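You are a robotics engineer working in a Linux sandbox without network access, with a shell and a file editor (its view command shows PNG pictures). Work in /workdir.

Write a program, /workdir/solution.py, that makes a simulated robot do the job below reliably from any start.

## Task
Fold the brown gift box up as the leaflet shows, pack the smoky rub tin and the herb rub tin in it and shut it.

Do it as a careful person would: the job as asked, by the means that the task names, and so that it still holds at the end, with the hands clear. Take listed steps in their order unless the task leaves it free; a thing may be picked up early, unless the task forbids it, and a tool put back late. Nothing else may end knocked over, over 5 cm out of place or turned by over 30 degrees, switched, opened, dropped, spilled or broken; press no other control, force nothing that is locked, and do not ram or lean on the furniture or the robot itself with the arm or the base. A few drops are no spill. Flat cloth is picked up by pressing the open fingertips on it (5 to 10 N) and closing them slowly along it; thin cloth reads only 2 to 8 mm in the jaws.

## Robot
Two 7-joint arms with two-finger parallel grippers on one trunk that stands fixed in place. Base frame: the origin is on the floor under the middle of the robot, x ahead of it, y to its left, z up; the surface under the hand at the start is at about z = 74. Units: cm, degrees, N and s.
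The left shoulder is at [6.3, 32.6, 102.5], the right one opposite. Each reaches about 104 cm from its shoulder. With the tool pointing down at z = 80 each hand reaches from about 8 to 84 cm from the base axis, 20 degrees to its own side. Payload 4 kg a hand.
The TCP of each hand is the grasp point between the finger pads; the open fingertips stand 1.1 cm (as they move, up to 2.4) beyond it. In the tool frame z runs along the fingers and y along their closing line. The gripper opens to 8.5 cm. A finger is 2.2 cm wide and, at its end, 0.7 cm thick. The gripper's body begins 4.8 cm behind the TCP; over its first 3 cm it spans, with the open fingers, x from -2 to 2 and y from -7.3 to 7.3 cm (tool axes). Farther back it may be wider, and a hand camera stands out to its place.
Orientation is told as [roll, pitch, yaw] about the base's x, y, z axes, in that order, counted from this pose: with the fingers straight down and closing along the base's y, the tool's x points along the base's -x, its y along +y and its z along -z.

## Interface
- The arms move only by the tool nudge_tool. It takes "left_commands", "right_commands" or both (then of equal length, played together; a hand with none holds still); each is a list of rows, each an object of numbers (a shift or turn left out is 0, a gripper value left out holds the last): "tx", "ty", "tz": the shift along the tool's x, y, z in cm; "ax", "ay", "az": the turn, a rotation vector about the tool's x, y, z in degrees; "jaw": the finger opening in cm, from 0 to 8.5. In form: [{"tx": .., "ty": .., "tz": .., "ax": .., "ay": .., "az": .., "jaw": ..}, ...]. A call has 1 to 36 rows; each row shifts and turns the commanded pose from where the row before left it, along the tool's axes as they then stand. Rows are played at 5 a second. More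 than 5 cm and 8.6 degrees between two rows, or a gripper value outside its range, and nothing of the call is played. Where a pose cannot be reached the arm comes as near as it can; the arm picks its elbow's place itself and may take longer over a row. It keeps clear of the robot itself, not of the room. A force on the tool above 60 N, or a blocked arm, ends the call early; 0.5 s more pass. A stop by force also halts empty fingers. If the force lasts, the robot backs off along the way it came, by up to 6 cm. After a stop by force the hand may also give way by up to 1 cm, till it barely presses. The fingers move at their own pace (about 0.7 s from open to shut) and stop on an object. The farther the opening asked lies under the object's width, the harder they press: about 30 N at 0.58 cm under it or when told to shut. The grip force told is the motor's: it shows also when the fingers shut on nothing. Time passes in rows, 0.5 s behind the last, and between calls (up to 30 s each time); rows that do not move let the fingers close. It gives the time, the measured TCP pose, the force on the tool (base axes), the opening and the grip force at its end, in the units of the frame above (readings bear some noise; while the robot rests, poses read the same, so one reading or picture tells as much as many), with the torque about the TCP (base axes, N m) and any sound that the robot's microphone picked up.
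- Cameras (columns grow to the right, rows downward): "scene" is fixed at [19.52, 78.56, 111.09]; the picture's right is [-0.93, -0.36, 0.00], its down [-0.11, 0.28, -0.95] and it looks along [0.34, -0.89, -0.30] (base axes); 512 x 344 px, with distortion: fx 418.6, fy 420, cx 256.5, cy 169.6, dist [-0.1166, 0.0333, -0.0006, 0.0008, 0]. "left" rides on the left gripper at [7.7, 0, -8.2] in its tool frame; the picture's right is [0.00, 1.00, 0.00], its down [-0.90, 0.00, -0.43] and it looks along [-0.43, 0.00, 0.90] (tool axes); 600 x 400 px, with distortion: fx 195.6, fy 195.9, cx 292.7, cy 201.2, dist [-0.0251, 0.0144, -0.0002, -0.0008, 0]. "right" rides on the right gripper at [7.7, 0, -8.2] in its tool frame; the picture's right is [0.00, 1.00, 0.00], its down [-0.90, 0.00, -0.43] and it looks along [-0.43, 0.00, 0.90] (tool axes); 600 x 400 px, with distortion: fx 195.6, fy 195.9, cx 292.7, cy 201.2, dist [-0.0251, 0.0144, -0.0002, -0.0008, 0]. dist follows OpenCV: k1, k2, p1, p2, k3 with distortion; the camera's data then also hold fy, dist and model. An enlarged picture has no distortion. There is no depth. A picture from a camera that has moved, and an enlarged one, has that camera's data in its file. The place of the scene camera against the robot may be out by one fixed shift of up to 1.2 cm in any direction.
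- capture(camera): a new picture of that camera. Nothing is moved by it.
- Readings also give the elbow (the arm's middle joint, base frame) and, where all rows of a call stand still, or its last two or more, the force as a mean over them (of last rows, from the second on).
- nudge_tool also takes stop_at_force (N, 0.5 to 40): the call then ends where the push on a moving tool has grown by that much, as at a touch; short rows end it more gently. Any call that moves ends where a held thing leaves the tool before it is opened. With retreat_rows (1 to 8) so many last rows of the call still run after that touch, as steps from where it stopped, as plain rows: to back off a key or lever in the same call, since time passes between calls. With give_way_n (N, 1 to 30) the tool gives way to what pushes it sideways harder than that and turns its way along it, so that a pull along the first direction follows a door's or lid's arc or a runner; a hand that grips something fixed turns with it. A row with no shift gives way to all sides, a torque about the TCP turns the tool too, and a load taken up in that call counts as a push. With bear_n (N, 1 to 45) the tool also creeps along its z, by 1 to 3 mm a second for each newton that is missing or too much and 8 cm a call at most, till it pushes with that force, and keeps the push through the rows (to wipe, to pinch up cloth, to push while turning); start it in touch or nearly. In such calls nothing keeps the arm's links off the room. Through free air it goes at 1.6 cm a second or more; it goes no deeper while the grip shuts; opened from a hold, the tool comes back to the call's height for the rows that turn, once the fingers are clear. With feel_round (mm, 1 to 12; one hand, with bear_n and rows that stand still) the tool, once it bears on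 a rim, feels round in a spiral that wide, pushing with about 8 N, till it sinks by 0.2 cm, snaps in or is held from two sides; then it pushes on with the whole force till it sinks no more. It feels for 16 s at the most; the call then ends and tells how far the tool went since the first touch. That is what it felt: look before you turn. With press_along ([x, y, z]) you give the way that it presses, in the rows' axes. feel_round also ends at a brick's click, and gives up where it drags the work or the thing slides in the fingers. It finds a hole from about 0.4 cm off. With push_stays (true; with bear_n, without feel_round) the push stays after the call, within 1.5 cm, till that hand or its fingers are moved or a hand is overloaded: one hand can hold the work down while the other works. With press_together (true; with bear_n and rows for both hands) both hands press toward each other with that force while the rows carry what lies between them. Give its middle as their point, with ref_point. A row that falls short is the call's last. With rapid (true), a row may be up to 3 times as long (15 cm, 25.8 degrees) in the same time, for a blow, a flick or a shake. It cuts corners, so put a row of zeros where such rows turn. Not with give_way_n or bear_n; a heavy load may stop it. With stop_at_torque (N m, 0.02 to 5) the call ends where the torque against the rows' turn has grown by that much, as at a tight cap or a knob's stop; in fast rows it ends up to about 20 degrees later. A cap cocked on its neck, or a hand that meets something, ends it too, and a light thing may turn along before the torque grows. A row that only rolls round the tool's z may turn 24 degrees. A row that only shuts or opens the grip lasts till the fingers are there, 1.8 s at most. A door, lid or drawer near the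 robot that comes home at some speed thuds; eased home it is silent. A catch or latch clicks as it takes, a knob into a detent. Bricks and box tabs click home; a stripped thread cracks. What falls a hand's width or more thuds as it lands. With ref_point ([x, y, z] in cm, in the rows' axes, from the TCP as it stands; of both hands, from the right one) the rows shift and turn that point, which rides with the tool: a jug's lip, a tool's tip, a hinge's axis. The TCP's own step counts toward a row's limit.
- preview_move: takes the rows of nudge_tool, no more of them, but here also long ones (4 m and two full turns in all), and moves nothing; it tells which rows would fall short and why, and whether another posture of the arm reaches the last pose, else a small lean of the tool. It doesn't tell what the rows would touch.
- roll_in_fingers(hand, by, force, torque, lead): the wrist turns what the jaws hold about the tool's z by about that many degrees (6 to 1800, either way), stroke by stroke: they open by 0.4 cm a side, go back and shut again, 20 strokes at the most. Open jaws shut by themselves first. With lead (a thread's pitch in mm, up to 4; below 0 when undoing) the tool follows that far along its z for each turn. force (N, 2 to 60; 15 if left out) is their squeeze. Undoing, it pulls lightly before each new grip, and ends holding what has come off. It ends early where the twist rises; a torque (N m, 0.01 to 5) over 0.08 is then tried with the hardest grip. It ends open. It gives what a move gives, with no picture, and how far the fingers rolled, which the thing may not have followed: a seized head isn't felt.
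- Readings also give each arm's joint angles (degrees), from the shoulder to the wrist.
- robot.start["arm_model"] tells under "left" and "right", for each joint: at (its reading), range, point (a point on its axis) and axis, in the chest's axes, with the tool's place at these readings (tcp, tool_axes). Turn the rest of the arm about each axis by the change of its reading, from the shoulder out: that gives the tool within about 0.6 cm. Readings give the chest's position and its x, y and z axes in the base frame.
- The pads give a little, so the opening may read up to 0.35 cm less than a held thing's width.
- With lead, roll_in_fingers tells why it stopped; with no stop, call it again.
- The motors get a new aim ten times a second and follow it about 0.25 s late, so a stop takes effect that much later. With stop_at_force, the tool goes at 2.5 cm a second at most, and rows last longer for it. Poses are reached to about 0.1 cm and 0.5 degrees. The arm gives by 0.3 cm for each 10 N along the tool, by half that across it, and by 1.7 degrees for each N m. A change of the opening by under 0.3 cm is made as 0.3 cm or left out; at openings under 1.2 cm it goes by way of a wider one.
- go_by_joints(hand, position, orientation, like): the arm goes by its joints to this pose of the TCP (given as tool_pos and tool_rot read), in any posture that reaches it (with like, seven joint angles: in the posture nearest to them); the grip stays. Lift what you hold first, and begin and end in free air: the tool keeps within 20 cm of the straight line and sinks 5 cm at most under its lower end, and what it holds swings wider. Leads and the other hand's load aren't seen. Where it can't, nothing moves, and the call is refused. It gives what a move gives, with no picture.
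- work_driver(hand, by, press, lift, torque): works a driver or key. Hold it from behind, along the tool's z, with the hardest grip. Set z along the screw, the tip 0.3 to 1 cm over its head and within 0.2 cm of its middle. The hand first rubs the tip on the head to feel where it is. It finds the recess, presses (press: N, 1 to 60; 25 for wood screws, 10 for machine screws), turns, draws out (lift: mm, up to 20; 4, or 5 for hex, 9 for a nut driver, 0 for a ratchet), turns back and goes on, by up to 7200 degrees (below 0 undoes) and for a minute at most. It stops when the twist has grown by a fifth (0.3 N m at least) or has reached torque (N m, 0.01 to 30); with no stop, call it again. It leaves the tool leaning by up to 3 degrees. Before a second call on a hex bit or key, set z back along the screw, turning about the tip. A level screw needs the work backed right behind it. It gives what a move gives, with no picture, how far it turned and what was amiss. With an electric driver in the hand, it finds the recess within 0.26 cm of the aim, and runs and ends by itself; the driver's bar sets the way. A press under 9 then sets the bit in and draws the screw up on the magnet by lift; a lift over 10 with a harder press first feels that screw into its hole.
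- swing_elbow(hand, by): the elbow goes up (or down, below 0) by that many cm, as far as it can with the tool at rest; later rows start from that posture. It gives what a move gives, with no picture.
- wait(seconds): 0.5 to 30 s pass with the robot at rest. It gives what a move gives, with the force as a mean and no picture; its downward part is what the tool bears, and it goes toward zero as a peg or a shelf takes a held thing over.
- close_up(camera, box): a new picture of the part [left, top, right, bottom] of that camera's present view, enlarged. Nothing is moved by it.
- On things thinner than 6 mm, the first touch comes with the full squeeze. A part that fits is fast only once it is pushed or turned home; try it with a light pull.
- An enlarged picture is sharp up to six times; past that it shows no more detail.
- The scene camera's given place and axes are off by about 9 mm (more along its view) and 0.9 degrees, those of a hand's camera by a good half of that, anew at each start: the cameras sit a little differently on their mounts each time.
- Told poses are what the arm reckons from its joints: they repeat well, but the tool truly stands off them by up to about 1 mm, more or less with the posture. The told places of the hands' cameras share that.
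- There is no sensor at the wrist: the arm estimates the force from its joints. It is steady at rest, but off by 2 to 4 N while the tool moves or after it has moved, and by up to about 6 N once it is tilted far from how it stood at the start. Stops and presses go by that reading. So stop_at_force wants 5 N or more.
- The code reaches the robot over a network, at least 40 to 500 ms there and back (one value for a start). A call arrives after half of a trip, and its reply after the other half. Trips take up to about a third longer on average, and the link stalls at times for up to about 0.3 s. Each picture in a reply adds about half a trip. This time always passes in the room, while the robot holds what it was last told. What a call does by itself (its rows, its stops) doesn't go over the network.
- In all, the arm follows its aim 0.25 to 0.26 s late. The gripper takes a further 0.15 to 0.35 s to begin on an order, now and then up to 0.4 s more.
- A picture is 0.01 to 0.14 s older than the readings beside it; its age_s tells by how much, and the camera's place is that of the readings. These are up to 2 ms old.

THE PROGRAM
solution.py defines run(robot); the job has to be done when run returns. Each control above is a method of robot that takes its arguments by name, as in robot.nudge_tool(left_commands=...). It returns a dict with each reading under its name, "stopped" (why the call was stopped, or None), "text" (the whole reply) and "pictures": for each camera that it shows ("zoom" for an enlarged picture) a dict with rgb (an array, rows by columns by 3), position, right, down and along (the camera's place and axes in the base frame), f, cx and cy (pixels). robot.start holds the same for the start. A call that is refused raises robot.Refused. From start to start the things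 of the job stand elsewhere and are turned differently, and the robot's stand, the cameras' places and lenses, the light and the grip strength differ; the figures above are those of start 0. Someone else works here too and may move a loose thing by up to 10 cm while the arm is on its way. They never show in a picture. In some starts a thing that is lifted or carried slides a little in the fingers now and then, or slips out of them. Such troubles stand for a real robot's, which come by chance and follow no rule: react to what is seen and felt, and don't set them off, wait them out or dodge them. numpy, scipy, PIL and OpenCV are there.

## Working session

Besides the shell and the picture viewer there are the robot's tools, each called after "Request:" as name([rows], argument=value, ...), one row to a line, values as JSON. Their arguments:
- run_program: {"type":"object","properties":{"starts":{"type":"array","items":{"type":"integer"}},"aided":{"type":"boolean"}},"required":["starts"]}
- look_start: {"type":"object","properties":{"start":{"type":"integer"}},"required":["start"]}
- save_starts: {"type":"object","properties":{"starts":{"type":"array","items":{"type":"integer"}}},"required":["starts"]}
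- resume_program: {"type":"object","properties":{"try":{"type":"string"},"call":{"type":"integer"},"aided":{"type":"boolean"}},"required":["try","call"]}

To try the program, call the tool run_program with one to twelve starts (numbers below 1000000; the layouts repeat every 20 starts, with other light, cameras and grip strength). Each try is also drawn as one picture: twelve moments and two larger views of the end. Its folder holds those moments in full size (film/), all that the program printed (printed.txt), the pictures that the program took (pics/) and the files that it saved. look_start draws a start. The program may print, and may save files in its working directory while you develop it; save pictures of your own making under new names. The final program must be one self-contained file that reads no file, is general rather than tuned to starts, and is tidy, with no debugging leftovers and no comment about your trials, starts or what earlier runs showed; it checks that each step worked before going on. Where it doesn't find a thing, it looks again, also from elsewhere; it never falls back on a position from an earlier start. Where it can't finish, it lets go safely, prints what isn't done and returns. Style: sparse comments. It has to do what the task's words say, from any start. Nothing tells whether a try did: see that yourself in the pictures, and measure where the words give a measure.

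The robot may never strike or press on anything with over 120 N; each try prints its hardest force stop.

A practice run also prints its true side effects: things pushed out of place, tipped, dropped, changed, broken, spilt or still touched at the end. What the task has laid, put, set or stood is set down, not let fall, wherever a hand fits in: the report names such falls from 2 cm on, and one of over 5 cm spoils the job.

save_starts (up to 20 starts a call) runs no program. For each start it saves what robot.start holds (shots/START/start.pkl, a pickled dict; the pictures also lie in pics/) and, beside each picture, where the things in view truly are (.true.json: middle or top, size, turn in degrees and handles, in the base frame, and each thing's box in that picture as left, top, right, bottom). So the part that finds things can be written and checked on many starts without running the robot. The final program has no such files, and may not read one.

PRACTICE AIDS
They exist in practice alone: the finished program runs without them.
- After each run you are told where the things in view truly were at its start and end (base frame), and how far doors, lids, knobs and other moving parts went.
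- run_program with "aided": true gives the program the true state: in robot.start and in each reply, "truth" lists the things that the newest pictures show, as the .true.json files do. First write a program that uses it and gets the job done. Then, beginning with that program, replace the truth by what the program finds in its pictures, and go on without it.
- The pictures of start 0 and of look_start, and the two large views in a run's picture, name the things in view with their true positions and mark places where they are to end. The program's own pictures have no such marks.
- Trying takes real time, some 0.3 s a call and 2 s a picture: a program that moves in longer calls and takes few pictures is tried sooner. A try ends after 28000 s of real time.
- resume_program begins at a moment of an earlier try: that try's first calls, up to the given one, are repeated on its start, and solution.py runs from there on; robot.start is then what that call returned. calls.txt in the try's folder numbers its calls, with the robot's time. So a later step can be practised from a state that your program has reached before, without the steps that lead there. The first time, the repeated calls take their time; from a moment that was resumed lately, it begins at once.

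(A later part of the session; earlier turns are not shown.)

```bash
cd /workdir; cat src/c_eyes.py
```

```text
class View:
    """A picture without distortion. error is its camera's shift and turn on the mount, shared by that camera's pictures."""

    def __init__(self, picture, error, spheres):
        self.K = np.array([[picture['f'], 0, picture['cx']], [0, picture.get('fy', picture['f']), picture['cy']], [0, 0, 1]])
        self.size = picture['rgb'].shape[1::-1]
        maps = cv2.initUndistortRectifyMap(self.K, np.array(picture.get('dist', np.zeros(5)), float), None, self.K, self.size, cv2.CV_32FC1)
        self.rgb = cv2.remap(picture['rgb'], *maps, cv2.INTER_CUBIC, borderMode=cv2.BORDER_REPLICATE)
        self.told_axes, self.told_place = np.array([picture[k] for k in ('right', 'down', 'along')]), np.array(picture['position'])
        self.error, self.spheres = error, spheres
        logs = np.log(cv2.GaussianBlur(self.rgb.astype(np.float32), (0, 0), 0.8) + 12)
        self.warmth, self.redness = logs[..., 0] - logs[..., 2], logs[..., 0] - logs[..., 1]
        self.lightness = logs.mean(2)
        gy, gx = np.gradient(np.dstack([self.lightness, 2 * self.warmth]), axis=(0, 1))
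        self.tensor = np.dstack([(gx * gx).sum(2), (gy * gy).sum(2), (gx * gy).sum(2)])
        xx, yy, xy = self.tensor.transpose(2, 0, 1)
        self.grain = np.dstack([yy - xx, -2 * xy]) / (xx + yy + 0.05 ** 2)[..., None]

    @property
    def place(self):
        return self.told_place + self.error[:3] @ self.told_axes

    def project(self, points):
        lens = self.K @ cv2.Rodrigues(np.radians(self.error[3:]))[0] @ self.told_axes
        q = (points - self.place.astype(points.dtype)) @ lens.T.astype(points.dtype)
        return q[..., :2] / np.maximum(q[..., 2:], 1e-3)

    def sees(self, points):
        """Which points are in the picture and not behind the robot."""
        pixels, (centres, radii) = self.project(points), self.spheres
        rays, to_centres = points - self.place, centres - self.place
        lengths = np.linalg.norm(rays, axis=1)[:, None]
        ahead = rays / lengths @ to_centres.T
        hidden = ((to_centres ** 2).sum(1) - ahead ** 2 < radii ** 2) & (ahead > 0) & (ahead < lengths) & (np.linalg.norm(to_centres, axis=1) > radii + 0.5)
        return ((pixels > 4) & (pixels < np.subtract(self.size, 5))).all(1) & ~hidden.any(1)

    def heading(self, points, directions):
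        pixels = self.project(points)
        step = self.project(points + directions * 0.1) - pixels
        return pixels, step / (np.linalg.norm(step, axis=-1, keepdims=True) + 1e-9)

    def agreement(self, points, directions, blur):
        """How well edges in the picture run along these lines, from -1 to 1. Rows of lines in, rows of numbers out."""
        pixels, heading = self.heading(points.astype(np.float32), directions.astype(np.float32))
        grain = sample(cv2.GaussianBlur(self.grain, (0, 0), blur) if blur else self.grain, pixels)
        u, v = heading[..., 0], heading[..., 1]
        return grain[..., 0] * (u * u - v * v) + grain[..., 1] * 2 * u * v

    def nearest_edges(self, points, directions, reach):
        """Where the picture's edges cross the normals of these lines: pixels, normals and weights."""
        pixels, heading = self.heading(points, directions)
        normals, steps = heading[:, ::-1] * (1, -1), np.arange(-reach, reach + 0.1, 0.25)
        tensor = sample(self.tensor, pixels[:, None] + normals[:, None] * steps[:, None])
        u, v = normals.T[..., None]
        strength = np.sqrt(np.maximum(tensor[..., 0] * u * u + tensor[..., 1] * v * v + 2 * tensor[..., 2] * u * v, 0))
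        strength = ndimage.gaussian_filter1d(strength, 2, axis=1)
        best = (strength * (1 - 0.5 * (steps / reach) ** 2)).argmax(1)
        peak = strength[np.arange(len(best)), best]
        return pixels + normals * steps[best, None], normals, np.clip(peak / 0.06 - 0.3, 0, 1)


def sample(image, pixels):
    return cv2.remap(image, np.ascontiguousarray(pixels, np.float32), None, cv2.INTER_LINEAR)


def placed(frames, points, shift=True):
    """The same points in each of these frames, given as rows of x, y and yaw."""
    c, s = np.cos(np.radians(frames[:, 2:])), np.sin(np.radians(frames[:, 2:]))
    x, y, z = points.T
    return np.stack([c * x - s * y + frames[:, :1] * shift, s * x + c * y + frames[:, 1:2] * shift, z + TABLE * shift + 0 * c], -1)


def in_sight(view, card, box):
    points, directions, seen = card.edges(box.local(view.place))
    return points, directions, seen & view.sees(placed(np.array([box[:3]]), points)[0])


def scores(views, card, box, frames, blur, most=1000, anywhere=False):
    """How well the card matches the pictures in each of these frames, which lie about the box unless it may be anywhere."""
    total, count = np.zeros(len(frames)), 0
    for view in views:
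        points, directions, seen = card.edges(Z * 99) if anywhere else in_sight(view, card, box)
        chosen = np.flatnonzero(seen)[::max(1, round(seen.sum() / most))]
        if len(chosen):
            pixels = blur * view.K[0, 0] / np.linalg.norm(view.place - box.point((0, 0, 0)))
            for i in range(0, len(frames), 8000):
                part = frames[i:i + 8000].astype(np.float32)
                total[i:i + 8000] += view.agreement(placed(part, points[chosen]), placed(part, directions[chosen], False), pixels).sum(1)
            count += len(chosen)
    return total / max(count, 60)


def around(box, reach, step, swing, turn_step):
    shifts, turns = np.arange(-reach, reach + 0.01, step), np.arange(-swing, swing + 0.01, turn_step)
    return np.stack(np.meshgrid(shifts, shifts, turns), -1).reshape(-1, 3) + box[:3]


def best_frame(views, card, box, reach=1.5, swing=6):
    for frames, blur in (((reach, 0.5, swing, 2), 0.3), ((0.4, 0.2, 2, 1), 0.12)):
        frames = around(box, *frames)
        box = Frame(*frames[scores(views, card, box, frames, blur, 200).argmax()])
    return box


def search(views, card, box, reach, swing, anywhere=False):
    """The frame in which the card matches best, from a rough search and a closer one about each of its peaks."""
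    frames = around(box, reach, 1.25, swing, 5)
    rough, found = scores(views, card, box, frames, 0.65, 100, anywhere), []
    for _ in range(8):
        peak = frames[rough.argmax()]
        rough[(np.linalg.norm(frames[:, :2] - peak[:2], axis=1) < 3) & (np.abs(wrap(frames[:, 2] - peak[2])) < 12)] = -1
        found.append(best_frame(views, card, Frame(*peak)))
    return max(found, key=lambda frame: match(views, card, frame))


def match(views, card, box):
    return float(scores(views, card, box, np.array([box[:3]]), 0.08)[0])


def evidence(views, card, box):
    """Edges that show speak for a guess and missing ones against it. Each spot of a picture counts once."""
    frame, total = np.array([box[:3]]), 0.0
    for view in views:
        points, directions, seen = in_sight(view, card, box)
        points, directions = placed(frame, points[seen]), placed(frame, directions[seen], False)
        if seen.any():
            pixels = view.project(points[0])
            crowd = spatial.cKDTree(pixels).query_ball_point(pixels, 1.8, return_length=True)
            total += ((view.agreement(points, directions, 0.6)[0] - 0.25) / crowd).sum()
    return total


def scan(views, folds, box, name, low, high):
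    """The angle at which a crease matches the pictures best. It takes some evidence to leave the one that is guessed."""
    angles = [folds[name], *np.arange(low, high + 1, 4)]
    return max(angles, key=lambda angle: evidence(views, Card({**folds, name: angle}), box) - min(abs(angle - folds[name]) / 8, 4))


def fit(views, box, folds, names=(), errors=(), reaches=(3, 2, 1.5)):
    """Fits the box's frame to the pictures' edges, and with it the named folds and the cameras' errors, in place."""
    for reach in reaches:
        card, frame, pairs = Card(folds), np.array([box[:3]]), []
        for view in views:
            points, directions, seen = in_sight(view, card, box)
            if seen.any():
                found = view.nearest_edges(placed(frame, points[seen])[0], placed(frame, directions[seen], False)[0], reach)
                pairs.append((view, seen, (points - card.points)[seen], *found))
        start = np.concatenate([box[:3], [folds[name] for name in names], *errors])
        usual = np.r_[start[:3 + len(names)], np.zeros(6 * len(errors))]
        firmness = np.r_[1, 1, 0.5, [0.2] * len(names), [3] * 6 * len(errors)]

        def misses(values):
            folds.update(zip(names, values[3:]))
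            for error, new in zip(errors, values[3 + len(names):].reshape(-1, 6)):
                error[:] = new
            points = (Card(folds) if names else card).points
            gaps = [((view.project(placed(values[None, :3], points[seen] + face)[0]) - pixels) * normals).sum(1) * weights
                    for view, seen, face, pixels, normals, weights in pairs]
            gaps = np.concatenate([*gaps, []])
            return np.r_[gaps / np.hypot(1, gaps / 1.5), (values - usual) * firmness]

        values = optimize.least_squares(misses, start, max_nfev=10).x
        misses(values)
        box = Frame(*values[:3])
    return box


def close(a, b, distance, swing):
    return math.dist(a[:2], b[:2]) < distance and abs(wrap(a.yaw - b.yaw)) < swing


def locate(views, box, before, outcomes):
    """The box's frame and folds after a step that has left the folds as before or as in one of the outcomes, and how well they match."""
    found, aim = [], outcomes[0]
    names = [name for name in PANELS if name in aim or name in before and name in ('front wall', 'back wall', 'lid')]
    for reach in (0, 12):
        for outcome in [*outcomes, {}] if aim else [{}]:
            folds = {**dict.fromkeys(aim, 0), **before, **outcome}
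            frame = search(views, Card(folds), box, reach, 40) if reach else best_frame(views, Card(folds), box)
            for name in names:
                ends = folds[name], aim.get(name, folds[name]), before.get(name, 0)
                folds[name] = scan(views, folds, frame, name, min(ends) - 12, max(ends) + 12)
            frame = fit(views, frame, folds, names)
            found.append((evidence(views, Card(folds), frame) + 3 * (outcome is aim), frame, folds))
        _, frame, folds = max(found, key=lambda one: one[0])
        quality = match(views, Card(folds), frame)
        if quality > 0.42:
            break
    return frame, folds, quality


def grid(low, high, step, z):
    x, y = np.mgrid[low[0]:high[0]:step, low[1]:high[1]:step]
    return np.dstack([x, y, np.full_like(x, z)])


def from_above(view, points, *images):
    """What the view shows at a grid of points, and where it shows them."""
    pixels = view.project(points)
    seen = view.sees(points[::3, ::3].reshape(-1, 3)).reshape(points[::3, ::3].shape[:2])
    return seen.repeat(3, 0).repeat(3, 1)[:points.shape[0], :points.shape[1]], *[sample(image, pixels) for image in images]


def label_in(view, name, low, high, step, z):
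    """The best likeness of a tin's lid, a coloured disc in a bare rim: its score and place."""
    points = grid(np.subtract(low, 3), np.add(high, 3), step, z)
    colour = view.redness - 0.33 if name == 'smoky' else np.minimum(-view.redness, view.warmth - view.redness)
    seen, colour = from_above(view, points, colour)
    x, y = np.mgrid[-round(3 / step):round(3 / step) + 1, -round(3 / step):round(3 / step) + 1] * step
    radius, sector = np.hypot(x, y), np.arctan2(y, x) // (math.pi / 3) % 6
    mean = lambda image, mask: cv2.filter2D(image.astype(np.float32), -1, (mask / mask.sum()).astype(np.float32), borderType=cv2.BORDER_CONSTANT)
    disc, rim = (radius > 1.2) & (radius < 2.05), (radius > 2.15) & (radius < 2.55)
    steps = np.array([mean(colour, disc & (sector == i)) - mean(colour, rim & (sector == i)) for i in range(6)])
    score = (steps.min(0) + steps.mean(0)) / 2 * (mean(seen, radius < 2.6) > 0.9) * (mean(colour, radius < 2) > 0.03)
    best = np.unravel_index(score.argmax(), score.shape)
    return float(score[best]), points[best]


def find_tin(views, name, near=(50, -8), reach=(38, 62), floor=TABLE):
    found = [(*label_in(view, name, np.subtract(near, reach), np.add(near, reach), 0.2, floor + TIN_HEIGHT), view) for view in views]
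    score, place, view = max(found, key=lambda one: one[0])
    return label_in(view, name, place[:2] - 0.6, place[:2] + 0.6, 0.08, place[2])[1] if score > 0.09 else None


class Bench:
    """A map of the table: how far each place is from its edge, and from what stands on it."""
    LOW, HIGH, STEP = (5, -80), (110, 70), 0.5

    def __init__(self, views, box):
        points = grid(self.LOW, self.HIGH, self.STEP, TABLE)
        local = (points - box.point((0, 0, 0))) @ turn(Z, box.yaw)
        blank = np.any([within(outline, local.reshape(-1, 3)) for _, outline in PANELS.values()], 0).reshape(points.shape[:2])
        blank = ndimage.binary_dilation(blank, iterations=3)
        near, free = ndimage.binary_dilation(blank, iterations=12) & ~blank, blank.copy()
        for view in views:
            seen, warmth, redness = from_above(view, points, view.warmth, view.redness)
            if (seen & near).sum() > 100:
                wood = seen & (warmth > 0.45 * np.percentile(warmth[seen & near], 70)) & (redness > 0.05)
                free |= ndimage.binary_propagation(near, mask=ndimage.binary_opening(wood, iterations=2)) & wood
        corners = cv2.boxPoints(cv2.minAreaRect(np.argwhere(ndimage.binary_opening(free & ~blank, iterations=2))[:, ::-1].astype(np.int32)))
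        top = cv2.fillConvexPoly(np.zeros(free.shape, np.uint8), np.round(corners).astype(np.int32), 1) > 0
        standing = ndimage.binary_opening(top & ~free, iterations=8)
        standing = ndimage.binary_dilation(standing, iterations=8, mask=top & ~free)
        self.points = points
        self.inside = (ndimage.distance_transform_edt(np.pad(top, 1))[1:-1, 1:-1] - ndimage.distance_transform_edt(~top)) * self.STEP
        self.clear = ndimage.distance_transform_edt(~(standing | (points[..., 0] < 14))) * self.STEP

    def at(self, field, points):
        cells = np.round((np.asarray(points)[..., :2] - self.LOW) / self.STEP).astype(int)
        return field[np.clip(cells[..., 0], 0, field.shape[0] - 1), np.clip(cells[..., 1], 0, field.shape[1] - 1)]
```

```bash
cd /workdir; cat dev/aid.py dev/over.py dev/mk.sh dev/sub.py; cat tmp/g1.py; cat tmp/g3.py; ls dev runs | head -120
```

```text
# ---------------- dev helpers
import builtins, time as _time
_log = None
def log(*a):
    global _log
    if LOCAL: builtins.print(*a); return
    if _log is None: _log = open('log.txt', 'w')
    builtins.print(*a, file=_log); _log.flush()
LOCAL = globals().get('LOCAL', False)
TRUTH = {}
def _take(rep):
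    for t in rep.get('truth', []): TRUTH[t['name'].replace('brown gift box ', '')] = t
_note = Arms.note
def _note2(self, reply):
    _note(self, reply); _take(reply)
    if not LOCAL and 'click' in reply['text']: log('  TEXT', [l for l in reply['text'].split('\n') if 'click' in l])
    if reply['stopped']: log('  STOP', reply['stopped'][:90])
    if not LOCAL:
        for k in reply:
            if k not in self.robot.start and k != 'truth' and 'stop' not in k and 'joints allow' not in k and 'mean force' not in k: log('  KEY', k, reply[k])
Arms.note = _note2
def true_frame():
    b = TRUTH['brown gift box']; return Frame(b['centre'][0], b['centre'][1], b['yaw'])
_shown = {}
def _new(key, v, tol):
    if key in _shown and np.abs(np.subtract(v, _shown[key])).max() < tol: return False
    _shown[key] = v; return True
def angles(full=False):
    if 'brown gift box' not in TRUTH: return ''
    b = TRUTH['brown gift box']
    if full: _shown.clear()
    for n, t in TRUTH.items():
        if 'now' in t: _shown.setdefault(n, 0)
    out = [f"{''.join(w[0] for w in n.split()).upper()}={t['now']:.0f}" for n, t in TRUTH.items() if 'now' in t and _new(n, t['now'], 1.8)]
    if _new('box', [*b['centre'], b['yaw'] / 5, b['tilt'] / 5], 0.25): out.append(f"box({b['centre'][0]:.1f},{b['centre'][1]:.1f},{b['centre'][2] - 74.15:.1f}) {b['yaw']:.0f} t{b['tilt']}")
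    return ' '.join(out)
def say(arms, tag, *views, **kw):
    L = arms.reading
    if not LOCAL: _take(arms.robot.start) if not TRUTH else 0
    out = []
    for h in HANDS:
        e = np.linalg.norm(arms.measured(h, arms.aim[h].jaw).tip - arms.aim[h].tip); F = arms.force(h); q = np.array(L[h + '_joint angles']); lim = arms.linkage[h].limits
        s = [f"F{','.join(str(round(v)) for v in F)}"] * bool(_new(h + 'F', F, 5)) + [f'w{arms.width(h):.2f}'] * bool(not (LOCAL and arms.aim[h].jaw == 0 and arms.reading[h + '_grasp_force'] < 29) and _new(h + 'w', arms.width(h), .1)) + [f'e{e:.1f}'] * bool(e > .6)
        s += [f'q{j + 1}={q[j]:.0f}' for j in range(7) if min(q[j] - lim[j, 0], lim[j, 1] - q[j]) < 10] + [f'q{np.round(q).astype(int)}'] * JOINTS
        if s: out.append(h[0].upper() + ':' + ' '.join(s))
    if 'bear' in tag or 'fold_back' in tag: out.append(str([np.round(true_frame().local(arms.measured(h).tip), 2).tolist() + [round(arms.force(h)[2])] for h in HANDS if arms.aim[h].tip[2] > TABLE + 6]))
    log(f"{''.join(w[:4] for w in tag.rstrip('0123456789').split('_')) + tag[len(tag.rstrip('0123456789')):]} {L['t']:.0f}s", angles(), *out, arms.heard, *(['|', arms.robot.hits()] if LOCAL else []))
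    arms.heard = arms.heard if 'lock' in tag else ''
    if LOCAL:
        if views and SNAP: arms.robot.snap(tag, views, **kw)
    elif views and PICS: zoom(arms, kw.get('at', (0, 0, 4)), kw.get('half', 13))
JOINTS = False; SNAP = True; PICS = True
def zoom(arms, at, half, cam='scene'):
    c = arms.robot.start['pictures'].get(cam) if cam == 'scene' else None
    if c is None:
        c = arms.robot.capture(camera=cam)['pictures'][cam]
        if cam == 'scene': arms.robot.start['pictures'][cam] = c
    d = true_frame().point(at) - c['position']; z = d @ c['along']
    u = c['cx'] + c['f'] * (d @ c['right']) / z; v = c['cy'] + c['f'] * (d @ c['down']) / z; k = c['f'] * half / z
    H, W = c['rgb'].shape[:2]
    _take(arms.robot.close_up(camera=cam, box=[max(0, u - k * 1.5), max(0, v - k), min(W, u + k * 1.5), min(H, v + k)]))

import sys as _sys
VIEW = {}
QUIET = ('travel', 'rise', 'swing', 'move_tin', 'pick_tin')
_move = Arms.move
def _move2(self, paths, **k):
    f = _sys._getframe(1)
    if f.f_code.co_name == 'go': f = f.f_back
    name = f.f_code.co_name; n = _move2.count[name] = _move2.count.get(name, 0) + 1 if _move2.last == name else 1
    if name not in QUIET: _move2.last = name
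    try: return _move(self, paths, **k)
    finally:
        if not LOCAL:
            with open('aims.txt', 'a') as out: out.write(repr((self.reading['t'], {h: [np.round(self.aim[h].tip, 4).tolist(), np.round(self.aim[h].R, 6).tolist(), float(self.aim[h].jaw)] for h in HANDS})) + '\n')
        if name not in QUIET:
            tag = f'{name}{n}'; v = VIEW.get(tag) or VIEW.get(name) or ((), {})
            say(self, tag, *v[0], **v[1])
_move2.count = {}; _move2.last = None
Arms.move = _move2
def tin_at(n): return np.array(TRUTH[n + ' rub tin']['centre'])
import pickle as _pickle
def true_folds(): return {n.replace('tuck flap', 'tuck').replace('lid wing', 'wing'): t['now'] for n, t in TRUTH.items() if 'now' in t}
def short(n): return ''.join(w[0] for w in n.split()).upper()
def record(kind, **data):
    if not LOCAL:
        with open('rec.pk', 'ab') as out: _pickle.dump((kind, data), out)
def key(views): return [tuple(np.round(v.told_place, 2)) for v in views]
OVERRIDE = False
_view = Eyes.view
def _view2(self, hand, reply=None):
    reply = reply or self.arms.robot.capture(camera=hand); _take(reply); v = _view(self, hand, reply)
    record('view', key=key([v])[0], hand=hand, spheres=v.spheres, t=self.arms.reading['t'], truth=dict(TRUTH), error=v.error.copy(), fresh=[t['name'] for t in reply.get('truth', [])])
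    return v
Eyes.view = _view2
def state(job):
    p = job.plan
    return dict(t=job.arms.reading['t'], box=tuple(job.box), folds=job.folds, tins=job.tins, locked=job.locked, errors=job.eyes.errors,
                plan=p and (tuple(p.handle), p.bearing, p.camera, tuple(p.back), tuple(p.sides), tuple(p.closing), p.closer, p.swept[::7].astype(np.float16)),
                bench=(job.bench.inside.astype(np.float16), job.bench.clear.astype(np.float16)), aim={h: tuple(job.arms.aim[h]) for h in HANDS})
def compare(job, tag, names=()):
    if 'brown gift box' not in TRUTH: return log(tag, f"{job.arms.reading['t']:.0f}s", np.round(job.box[:3], 1), *[f'{short(n)}={job.folds[n]:.0f}' for n in names])
    T, F = true_frame(), true_folds(); d = T.local(job.box.point((0, 0, 0)))
    wrong = [n for n in F if abs(job.folds.get(n, 0) - F[n]) > 7]
    bad = max(abs(d[0]), abs(d[1])) > 0.35 or abs(wrap(job.box.yaw - T.yaw)) > 2 or any(n in names for n in wrong)
    log(f"== {tag} {job.arms.reading['t']:.0f}s err {d[0]:.2f} {d[1]:.2f} {wrap(job.box.yaw - T.yaw):.1f}", *[f'{short(n)}={job.folds.get(n, 0):.0f}/{F[n]:.0f}' for n in wrong], 'BAD' * bool(bad))
    if OVERRIDE and bad: job.box = T; job.folds = {**job.folds, **F}
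_look = Job.look
def _look2(self, *outcomes):
    expected = outcomes[0] if outcomes else {}
    try: _look(self, *outcomes)
    except Failed:
        if not OVERRIDE: raise
        log('LOOK FAILED'); self.box = true_frame(); self.folds = {**self.folds, **true_folds()}
    compare(self, f'look q{_locate2.q:.2f} {_locate2.t:.0f}cpu', expected); record('state', **state(self))
Job.look = _look2
_locate = locate
def _locate2(views, box, before, expected):
    t = _time.process_time(); out = _locate(views, box, before, expected); _locate2.q, _locate2.t = out[2], _time.process_time() - t
    record('locate', views=key(views), box=tuple(box), before=dict(before), expected=list(expected), out=(tuple(out[0]), dict(out[1]), out[2]))
    return out
_locate2.q = _locate2.t = 0
locate = _locate2
_survey = Job.survey
def _survey2(self):
    _take(self.arms.robot.start); _survey(self); compare(self, f'survey {len(self.views)}'); log('   errors', *[np.round(e, 2) for e in self.eyes.errors.values()])
Job.survey = _survey2
_plan = make_plan
def make_plan(*a):
    p = _plan(*a); log('   plan', p.handle.hand, int(p.handle.camera[0]), p.bearing, p.camera, *[np.round(f[:3]).astype(int) for f in p[3:6]], p.closer); return p
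_find = find_tin
def find_tin(views, name, *a):
    p = _find(views, name, *a)
    if name + ' rub tin' in TRUTH:
        d = None if p is None else np.round(p[:2] - tin_at(name)[:2], 1)
        if p is None or np.abs(d).max() > 0.25: log('   tin', name, len(views), d, np.round(tin_at(name), 1))
    return p
if not LOCAL:
    def print(*a): log('PRINT', *a); builtins.print(*a)
_run = run
def run(robot):
    try: _run(robot)
    except Exception:
        import traceback; log(traceback.format_exc())
    if TRUTH: log('END', angles(True))
def load_state(job, s):
    job.box, job.folds, job.tins, job.locked = Frame(*s['box']), dict(s['folds']), dict(s['tins']), set(s['locked'])
    for h in HANDS:
        job.eyes.errors[h][:] = s['errors'][h]; job.arms.aim[h] = job.arms.wanted[h] = Pose(*s['aim'][h])
    p = s['plan']; job.plan = p and Plan(Handle(*p[0]), p[1], p[2], *[Frame(*f) for f in p[3:6]], p[6], p[7].astype(float))
    job.bench = Bench.__new__(Bench); job.bench.points = grid(Bench.LOW, Bench.HIGH, Bench.STEP, TABLE); job.bench.inside, job.bench.clear = (a.astype(float) for a in s['bench'])
def go_on(job):
    """Runs the steps from a loaded state on."""
    job.survey = lambda: None; seek = job.seek_tin; job.seek_tin = lambda *n: None
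    if job.locked or job.folds.get('left front ear', 0) > 30:
        bring = job.bring; job.clear_table = lambda: None; job.bring = lambda g, s: bring(g, s) if g is job.plan.closing else None
    if job.folds.get('tuck', 0) > 30: job.packed = lambda n: True
    try:
        for part in job.steps():
            if 'front wall' in part: job.seek_tin = seek; job.views = job.views or [job.eyes.view(h) for h in HANDS]
    except Failed as e: log('NOT DONE', part, e)
    if TRUTH: log('END', angles(True))
_swing = Arms.swing
def _swing2(self, hand, pose, posture):
    q = np.round(self.reading[hand + '_joint angles']).astype(int); ok = _swing(self, hand, pose, posture)
    log('   swing', hand, ok, q, np.round(posture).astype(int), _sys._getframe(2).f_code.co_name); return ok
Arms.swing = _swing2
_check = Job.check_place
def _check2(self):
    seen = []; view = self.eyes.view
    self.eyes.view = lambda h: (seen.append(view(h)), seen[-1])[1]
    try: _check(self)
    except Failed:
        log('CHECK FAILED')
        if not OVERRIDE or not close(true_frame(), self.box, 0.8, 3): raise
    finally:
        self.eyes.view = view
        if not LOCAL:
            card = Card(self.folds); near = best_frame(seen, card, self.box); record('check', views=key(seen), box=tuple(self.box), folds=dict(self.folds))
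            log(f'   check {match(seen, card, near):.2f} {math.dist(near[:2], self.box[:2]):.1f} {wrap(near.yaw - self.box.yaw):.0f}')
Job.check_place = _check2
_wait = Arms.wait
def _wait2(self, s): _wait(self, s); say(self, 'wait')
Arms.wait = _wait2
OVERRIDE = True
#!/bin/bash
cd /workdir; cat src/*.py dev/aid.py "$@" > solution.py; python3 -m py_compile solution.py && rm -rf __pycache__
def sub(f,a,b,n=1):
    f='/workdir/'+f; s=open(f).read(); assert s.count(a)==n,(f,a,s.count(a)); open(f,'w').write(s.replace(a,b))
exec(open('/workdir/dev/loc.py').read())
import mujoco
from sim import abbr
r,a=fresh(box=(48,-2,-90)); m,d=r.m,r.d
def pose_card(**k):
    for n,v in k.items():
        i=[abbr(x) if ' ' in x else 'L' for x in r.names].index(n); d.qpos[r.qa[i]]=math.radians(v)
def shut(h):
    a.go(h,*[a.aim[h].but(jaw=0.)]*3)
shut('right')
def gaps(h,p,lim=.8):
    r.put(h,p.tcp,p.R); mujoco.mj_forward(m,d); out={}
        if r.gn[g].startswith(h) and '_' in r.gn[g]:
            for k in range(m.ngeom):
                if '_' not in r.gn[k] and 'tin' not in r.gn[k]:
                    x=mujoco.mj_geomDistance(m,d,g,k,.02,None)*100
                    key=r.gn[g].split('_')[1]+':'+abbr(r.gn[k])
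                    if x<lim: out[key]=min(out.get(key,9),round(x,2))
    return out
box=Frame(48,-2,-90)
def finger(angle,lx,ly,gap=0,roll=20,end=BACK,give=8):
    wall = 90 + give * min(0, cos(angle))
    point = on_wall(EAR_X + 3.6 * cos(angle), 1.5, wall, 3.6 * sin(angle), end)
    normal = X * sin(angle) - inward(wall, end) * cos(angle)
    up = lean(lx,ly)
    return touching(box, point + normal * gap, normal, up, turn(up, roll * box.side) @ -Y, 1)
if __name__=='__main__':
  for BW,L,E in ((80,-33,-44),(86,-31,-44),(80,-27,-36)):
    pose_card(BW=BW,L=L,RBE=E,FW=90); print(BW,L,E)
    for lx,ly,roll in ((45,20,20),(52,20,20),(45,10,20),(52,10,20),(52,10,0)):
        p=finger(-60,lx,ly,.8,roll); print('  ',lx,ly,roll,gaps('right',p),'| back4',gaps('right',p.backed(4)))
__name__='x'; exec(open('/workdir/tmp/g1.py').read())
shut('left')
def gaps2(p,hp,lim=1.0):
    r.put('left',hp.tcp,hp.R); out=gaps('right',p,lim)
    G=lambda h:[g for g in range(m.ngeom) if r.gn[g].startswith(h) and '_' in r.gn[g]]
    x=min((mujoco.mj_geomDistance(m,d,g,k,.05,None)*100,r.gn[g]+'/'+r.gn[k]) for g in G('right') for k in G('left'))
    out['h:HAND']=round(x[0],2); return out
for end,fw in ((BACK,123),(BACK,90),(FRONT,90)):
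  for roll in (20,35,45):
    worst={}
    for BW,L in ((80,-33),(90,-25)):
        for ang in (-15,0,30,60,90,110,130,150,166):
            pose_card(BW=BW,L=L,FW=fw,**({'RBE':ang,'RFE':0} if end==BACK else {'RBE':80,'RFE':max(ang,0)}))
            x,y=(np.interp(ang,(-40,0,60,150),s) for s in (((55,45,45,30),(25,20,5,-15)) if end==BACK else ((45,45,45,30),(-6,-6,-2,5))))
            p=finger(ang,x,y,0,roll,end,8 if end==BACK else 0)
            for k,v in gaps2(p,side_holder('right').pose(box,fw)).items():
                if ('RBE' if end==BACK else 'RFE') in k or v==0: continue
                k=k.split(':')[1]
                if v<worst.get(k,(9,))[0]: worst[k]=(v,ang,BW)
    print(end,fw,roll,worst)
dev:
aid.py
at.sh
dry.py
e1.py
e2.py
e3.py
e4.py
e5.py
ev.py
fake.py
ik.py
lib.py
loc.py
mk.sh
over.py
rep.py
resume.py
sheet.py
show.sh
sim.py
sim_old.py
smoke.py
st1.py
st2.py
st3.py
st4.py
sub.py
vis.py
x1.py
x2.py
x3.py
x4.py
x5.py
x6.py
y1.py

runs:
002_start0
003_start17
004_start17
005_start17
006_start17
007_start17
008_start17
009_start17
010_start17
011_start17
012_start17
013_start17
014_start17
015_start17
016_start1
016_start11
016_start12
016_start4
018_start29
018_start49
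018_start69
018_start9
019_start29
020_start29
020_start49
020_start9
021_start29
021_start49
021_start69
021_start9
022_start29
022_start49
022_start69
022_start9
023_start29
024_start29
024_start49
024_start9
025_start49
026_start29
026_start49
026_start9
027_start29
027_start49
028_start1
028_start17
028_start4
029_start17
030_start17
031_start17
032_start17
033_start17
034_start17
035_start104
035_start112
035_start114
035_start115
035_start117
035_start119
035_start129
036_start104
036_start114
036_start115
036_start117
036_start119
036_start129
037_start115
038_start120
038_start121
038_start122
038_start123
038_start125
038_start127
038_start132
038_start134
038_start135
038_start137
038_start139
038_start149
039_start140
039_start141
039_start142
```

```bash
cd /workdir; cat runs/039_start142/log.txt | cut -c1-170 | sed -n 1,200p
```

```text
== survey 6 26s err 0.01 0.05 0.6 
   errors [ 0.41 -0.23  0.42  0.12  0.18  0.07] [ 0.14  0.36  0.74  0.1  -0.28  0.51]
   plan left 1 30 -1 [ 44   4 192] [ 48  -2 270] [ 46 -21 315] right
   tin herb 6 [0.3 0.3] [ 54.9 -48.1  75.2]
taketin1 47s box(44.8,-7.0,-0.1) -148 t0 L:F0,0,3 w8.03 R:F0,0,0 w8.53 
taketin2 49s  L:w5.07 
settin1 55s  
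settin2 56s  L:w8.01 
settin3 58s  
== look q0.67 0cpu 65s err 0.00 0.05 0.6 
   tin smoky 2 None [33.2 16.1 75.2]
   check 0.58 0.2 0
liftfronwall1 82s  L:w3.95 R:F-6,-5,39 w0.00 e1.6 
liftfronwall2 85s  L:F-10,17,11 w4.47 e1.3 R:e1.6 
liftfronwall3 90s FW=8 L:F0,-1,4 w4.03 R:e1.6 
liftfronwall4 94s FW=61 L:F-1,5,1 R:e1.6 
liftfronwall5 96s FW=80 R:e1.6 
liftfronwall6 99s FW=84 L:w0.31 R:e1.6 
liftfronwall7 101s box(45.1,-7.1,-0.1) -147 t0 L:F0,0,4 R:F1,1,0 
carr1 110s FW=70 box(44.2,3.9,0.0) -168 t0 
over1 116s  
drophand1 119s FW=65 L:w2.99 
drophand2 120s  
== look q0.65 0cpu 128s err -0.06 0.06 0.2 
   check 0.64 0.2 0
takehand1 144s  L:w3.95 
takehand2 146s FW=76 L:w0.29 
clamflatlid1 152s FW=37 box(44.2,3.8,5.6) -168 t8 R:w8.03 
clamflatlid2 154s  
clamflatlid3 156s FW=30 BW=4 TF=2 L=10 box(44.2,3.6,5.0) -168 t2 R:w0.31 
clamflatlid4 159s FW=88 BW=14 L=25 box(44.2,4.0,0.6) -168 t7 L:F0,6,2 R:F0,-4,0 
foldbackwall1 163s FW=81 BW=72 TF=-2 L=18 box(44.2,3.9,0.0) -168 t1 [[2.86, 6.85, 13.63, 1]] 
foldbackwall2 166s FW=60 BW=122 TF=-6 L=-19 R:F-1,0,12 w0.47 e0.6 [[2.84, 0.37, 12.74, 12]] 
foldbackwall3 169s LBE=-9 BW=142 RBE=-9 TF=-8 L=-38 R:F-3,0,25 e1.5 [[2.83, -1.37, 11.36, 25]] 
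beardown1 170s LBE=-20 BW=146 RBE=-20 L=-43 L:F2,1,4 R:e1.6 [[2.77, -1.41, 10.89, 25]] 
beardown2 171s LBE=-28 BW=150 RBE=-28 TF=-6 L=-47 R:e1.6 [[2.73, -1.36, 10.44, 26]] 
beardown3 173s LBE=-38 BW=152 RBE=-38 L=-51 R:e1.8 [[2.72, -1.44, 10.24, 30]] 
beardown4 174s LBE=-59 BW=158 RBE=-59 TF=-4 L=-58 R:e1.7 [[2.68, -1.39, 9.73, 26]] 
beardown5 176s LBE=-78 BW=163 RBE=-78 L=-64 R:F-4,1,31 e1.7 [[2.66, -1.38, 9.32, 31]] 
beardown6 177s  R:e2.0 [[2.67, -1.49, 9.28, 28]] 
beardown7 178s  R:F-4,2,39 e2.4 [[2.64, -1.63, 9.19, 39]] 
beardown8 180s  R:e2.2 [[2.64, -1.51, 9.2, 35]] 
beardown9 181s  R:F-3,2,33 e2.3 [[2.63, -1.52, 9.19, 33]] 
wait 200s  R:e2.3 
foldbackwall1 205s FW=77 LBE=-45 BW=87 RBE=-45 TF=2 L=-19 R:F2,2,-1 w0.31 [[2.67, 7.91, 13.21, -1]] 
foldbackwall2 207s BW=91 L=-27 R:w2.99 [[2.97, 8.01, 13.15, 0]] 
foldbackwall3 209s L=-30 [[2.99, 11.08, 21.61, 0]] 
drophand1 211s FW=65 L:w2.99 
drophand2 212s  
== look q0.54 2cpu 222s err 0.00 0.03 0.5 
   tin smoky 2 [-0.1 -0.3] [33.2 16.1 75.2]
   tin herb 2 None [ 54.9 -48.1  75.2]
   check 0.47 0.3 0
takehand1 239s  L:w3.95 
takehand2 241s FW=76 L:w0.29 
carr1 246s FW=70 BW=89 box(48.0,-2.0,0.0) -90 t0 
drophand1 248s FW=65 L:w2.99 
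drophand2 250s  
   swing left True [ 80  18  34 100   4  54  40] [-20  27 -31  92 -18  61  91] look
== look q0.54 0cpu 261s err 0.05 0.10 0.2 
   check 0.47 0.0 0
takehand1 276s  R:w4.00 
takehand2 278s FW=75 R:w0.29 
preshand1 280s FW=90 R:F0,1,7 
preshand2 283s FW=123 BW=83 box(48.3,-2.0,-0.1) -89 t0 
foldear1 288s LBE=-58 box(48.0,-2.2,0.0) -89 t0 L:F10,19,24 w0.00 e2.2 R:F-6,-6,7 
  STOP stopped in row 4 (left hand): the force on the tool changed by as much as was asked; the c
foldear2 290s  L:F2,4,4 R:F-2,-3,-1 
foldear3 292s LBE=-46 L=-32 box(48.3,-1.9,-0.1) -90 t0 R:F-1,-2,5 
PRINT Trying again: the left ear is caught
letgo1 293s FW=97 box(49.7,-1.7,-0.1) -87 t0 R:w2.31 
letgo2 295s FW=74 LBE=-41 BW=86 RBE=-40 box(52.0,-4.2,3.0) -77 t24 R:F0,-1,0 
   swing right True [  14   43   10   66  -38  100 -100] [-25  27 -31  92 -18  64  95] look
== look q0.52 4cpu 314s err 0.09 0.05 0.5 LBE=2/-40 RBE=-50/-40 BAD
   check 0.44 0.0 1
takehand1 333s FW=69 BW=88 box(50.8,-4.5,-0.1) -78 t0 R:w4.00 
takehand2 335s FW=76 R:w0.29 
preshand1 336s FW=90 R:F-3,-1,10 
preshand2 339s FW=123 BW=82 
foldear1 343s LBE=-38 
foldear2 347s LBE=58 
foldear3 351s LBE=163 
wait 360s  
foldear4 363s LBE=96 
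preshand1 365s FW=90 
   swing left True [-37  51 -53 113 -10  22 143] [-43  52 -64 141 159  10 -29] fold_ear
foldear1 381s  L:q4=137 
foldear2 384s LFE=58 
foldear3 387s LFE=166 
wait 396s  
foldear4 399s LFE=99 
drophand1 401s FW=69 R:F1,0,-1 w2.99 
drophand2 403s  
   swing left True [-42  23 -53 116 144 -39 -28] [-16  31 -30  87 -17  62  87] look
== look q0.48 2cpu 422s err 0.10 0.04 0.4 LBE=5/96 BAD
   check 0.54 0.0 0
takehand1 440s  L:w3.95 
takehand2 442s FW=76 box(50.7,-4.2,0.0) -78 t0 L:w0.29 
preshand1 443s FW=90 L:F-2,1,11 
preshand2 444s  
foldear1 454s  R:w0.00 
foldear2 459s BW=88 RBE=53 
foldear3 463s BW=84 RBE=164 
wait 472s  
foldear4 474s RBE=96 
preshand1 475s  
foldear1 481s  
foldear2 484s RFE=54 
foldear3 488s RFE=166 
wait 497s  
foldear4 500s RFE=98 
drophand1 503s FW=69 L:F2,0,0 w2.99 
drophand2 504s  
   swing left True [  42    9    7  115  -22   28 -117] [-16  31 -30  87 -17  62  87] look
   swing right True [  -5   34   12   85  -44   87 -104] [-25  31 -30  86 -17  66  95] look
== look q0.58 2cpu 534s err 0.04 0.01 0.1 
   check 0.59 0.0 0
takehand1 552s  L:w4.00 
takehand2 554s FW=76 L:w0.29 
preshand1 555s FW=90 L:F-3,1,10 
raisside1 559s FW=78 LOW=8 box(50.6,-4.0,1.8) -78 t10 L:F2,0,1 
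raisside2 561s  
preshand1 563s LOW=1 ROW=12 RWT=6 RIW=6 box(50.6,-4.1,0.0) -78 t0 L:F0,3,12 
raisside1 565s ROW=71 RWT=1 RIW=1 
preshand1 567s FW=90 
raisside1 571s ROW=87 RWT=3 
rollinnewall1 575s ROW=91 RWT=79 RIW=10 R:w4.73 
rollinnewall2 578s RFE=90 RBE=90 ROW=89 RWT=96 RIW=54 R:w3.25 
lockinnewall1 579s RIW=60 L:F1,-1,6 R:w2.68 
lockinnewall2 583s LOW=3 RWT=69 RIW=109 box(50.8,-4.4,0.6) -78 t4 L:F0,1,13 e0.7 R:F1,-1,-9 w1.09 
  TEXT ['heard: click']
  KEY heard click
lockinnewall3 585s LOW=1 BW=88 RWT=82 RIW=98 box(50.8,-4.2,-0.1) -78 t0 L:F2,-2,7 R:F-2,-3,13 w0.96 e0.9 click
lockinnewall4 587s  R:F1,-1,0 w2.96 click
lockinnewall5 589s  click
drophand1 591s box(50.5,-4.2,-0.1) -78 t0 L:F2,-1,0 w2.99 click
drophand2 593s  
   swing left True [  21   16   -8  104  -26   43 -113] [-16  31 -30  87 -17  62  87] look
   swing right True [ 60  18  43  99 -13  54  -1] [-25  31 -30  87 -17  66  95] look
== look q0.60 6cpu 615s err 0.07 0.10 -0.2 
   check 0.53 0.2 0
takehand1 637s  R:w3.95 
takehand2 639s  R:w0.29 
preshand1 640s  R:F-1,-2,11 e0.6 
raisside1 644s box(50.5,-4.3,2.2) -78 t12 L:w0.00 R:F1,1,0 
raisside2 647s  
preshand1 648s LOW=11 LWT=6 LIW=5 box(50.6,-4.2,0.4) -78 t5 R:F0,-1,10 
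raisside1 651s FW=87 LOW=72 LWT=1 LIW=1 box(50.6,-4.2,0.2) -78 t2 
preshand1 652s FW=90 box(50.6,-4.2,0.0) -78 t0 
raisside1 656s LOW=88 LWT=3 
rollinnewall1 660s LOW=90 LWT=79 LIW=10 L:w4.84 
rollinnewall2 663s LFE=95 LWT=99 LIW=49 L:w3.28 
lockinnewall1 665s LIW=56 LBE=94 L:w2.76 
lockinnewall2 668s LFE=90 LWT=70 LIW=109 LBE=90 box(50.7,-4.1,0.5) -78 t3 L:F1,0,-8 w1.09 R:e0.8 
  TEXT ['heard: click']
  KEY heard click
lockinnewall3 671s LWT=82 LIW=99 box(50.8,-4.3,-0.1) -78 t0 L:F-2,4,16 w0.96 e0.9 click
lockinnewall4 673s  L:F2,0,2 w2.96 click
lockinnewall5 675s  click
drophand1 677s box(50.3,-4.1,-0.1) -78 t0 R:F1,-1,-2 w2.99 click
drophand2 679s  
   swing left True [   3   57  -97   87 -109 -101   76] [-16  30 -30  87 -17  62  88] look
== look q0.60 4cpu 699s err 0.14 0.09 0.2 LWT=68/82 LIW=2/97 BAD
   tin smoky 2 [-0.2 -0.3] [33.2 16.1 75.2]
   tin herb 2 None [ 54.9 -48.1  75.2]
taketin1 714s  L:w8.03 
taketin2 716s  L:w5.07 
settin1 724s  
settin2 726s box(50.0,-3.9,-0.1) -78 t0 L:F1,0,7 w5.77 
settin3 728s  L:F0,0,0 
== look q0.62 0cpu 735s err 0.06 0.03 0.2 
   tin smoky 2 [-0.1 -0.3] [49.7 -0.9 75.5]
   tin herb 2 None [ 54.9 -48.1  75.2]
   tin smoky 2 [-0.1 -0.3] [49.7 -0.9 75.5]
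   tin herb 2 None [ 54.9 -48.1  75.2]
taketin1 747s  R:w8.03 
taketin2 749s  R:w5.07 
settin1 758s L=-34 box(50.0,-3.9,0.1) -78 t2 R:F0,-1,4 
settin2 760s box(50.4,-3.7,-0.1) -78 t0 R:w5.56 
settin3 762s  R:w5.85 
== look q0.63 0cpu 770s err 0.07 0.17 0.6 
   check 0.61 0.0 0
takelid1 783s BW=90 L=-23 box(50.2,-4.0,0.0) -78 t0 L:w3.04 
takelid2 785s L=-14 box(50.1,-4.3,-0.1) -78 t0 L:F2,0,6 w0.31 
foldwing1 796s RLW=172 R:w0.00 
foldwing2 799s RLW=90 R:F1,1,-2 
droplid1 801s L=-26 L:w2.99 
droplid2 803s  
   swing left True [  3  39   3  77 -48  76 -93] [-17  30 -30  87 -17  62  88] look
   swing right True [  -7   48   13   70  -57   99 -104] [-24  30 -30  87 -17  66  95] look
== look q0.63 1cpu 829s err 0.06 0.07 0.2 
   check 0.62 0.0 0
takelid1 842s L=-22 R:w3.04 
takelid2 844s L=-14 R:F-1,-1,3 w0.31 
foldwing1 852s LLW=172 box(50.2,-4.6,-0.1) -77 t0 L:w0.00 
foldwing2 855s LLW=89 L:F4,-1,-1 
droplid1 857s L=-25 R:w2.99 
droplid2 859s  
   swing right True [  1  61   3  32 -42 110 -91] [-25  30 -30  87 -17  66  95] look
== look q0.60 1cpu 876s err 0.09 0.04 0.1 
```

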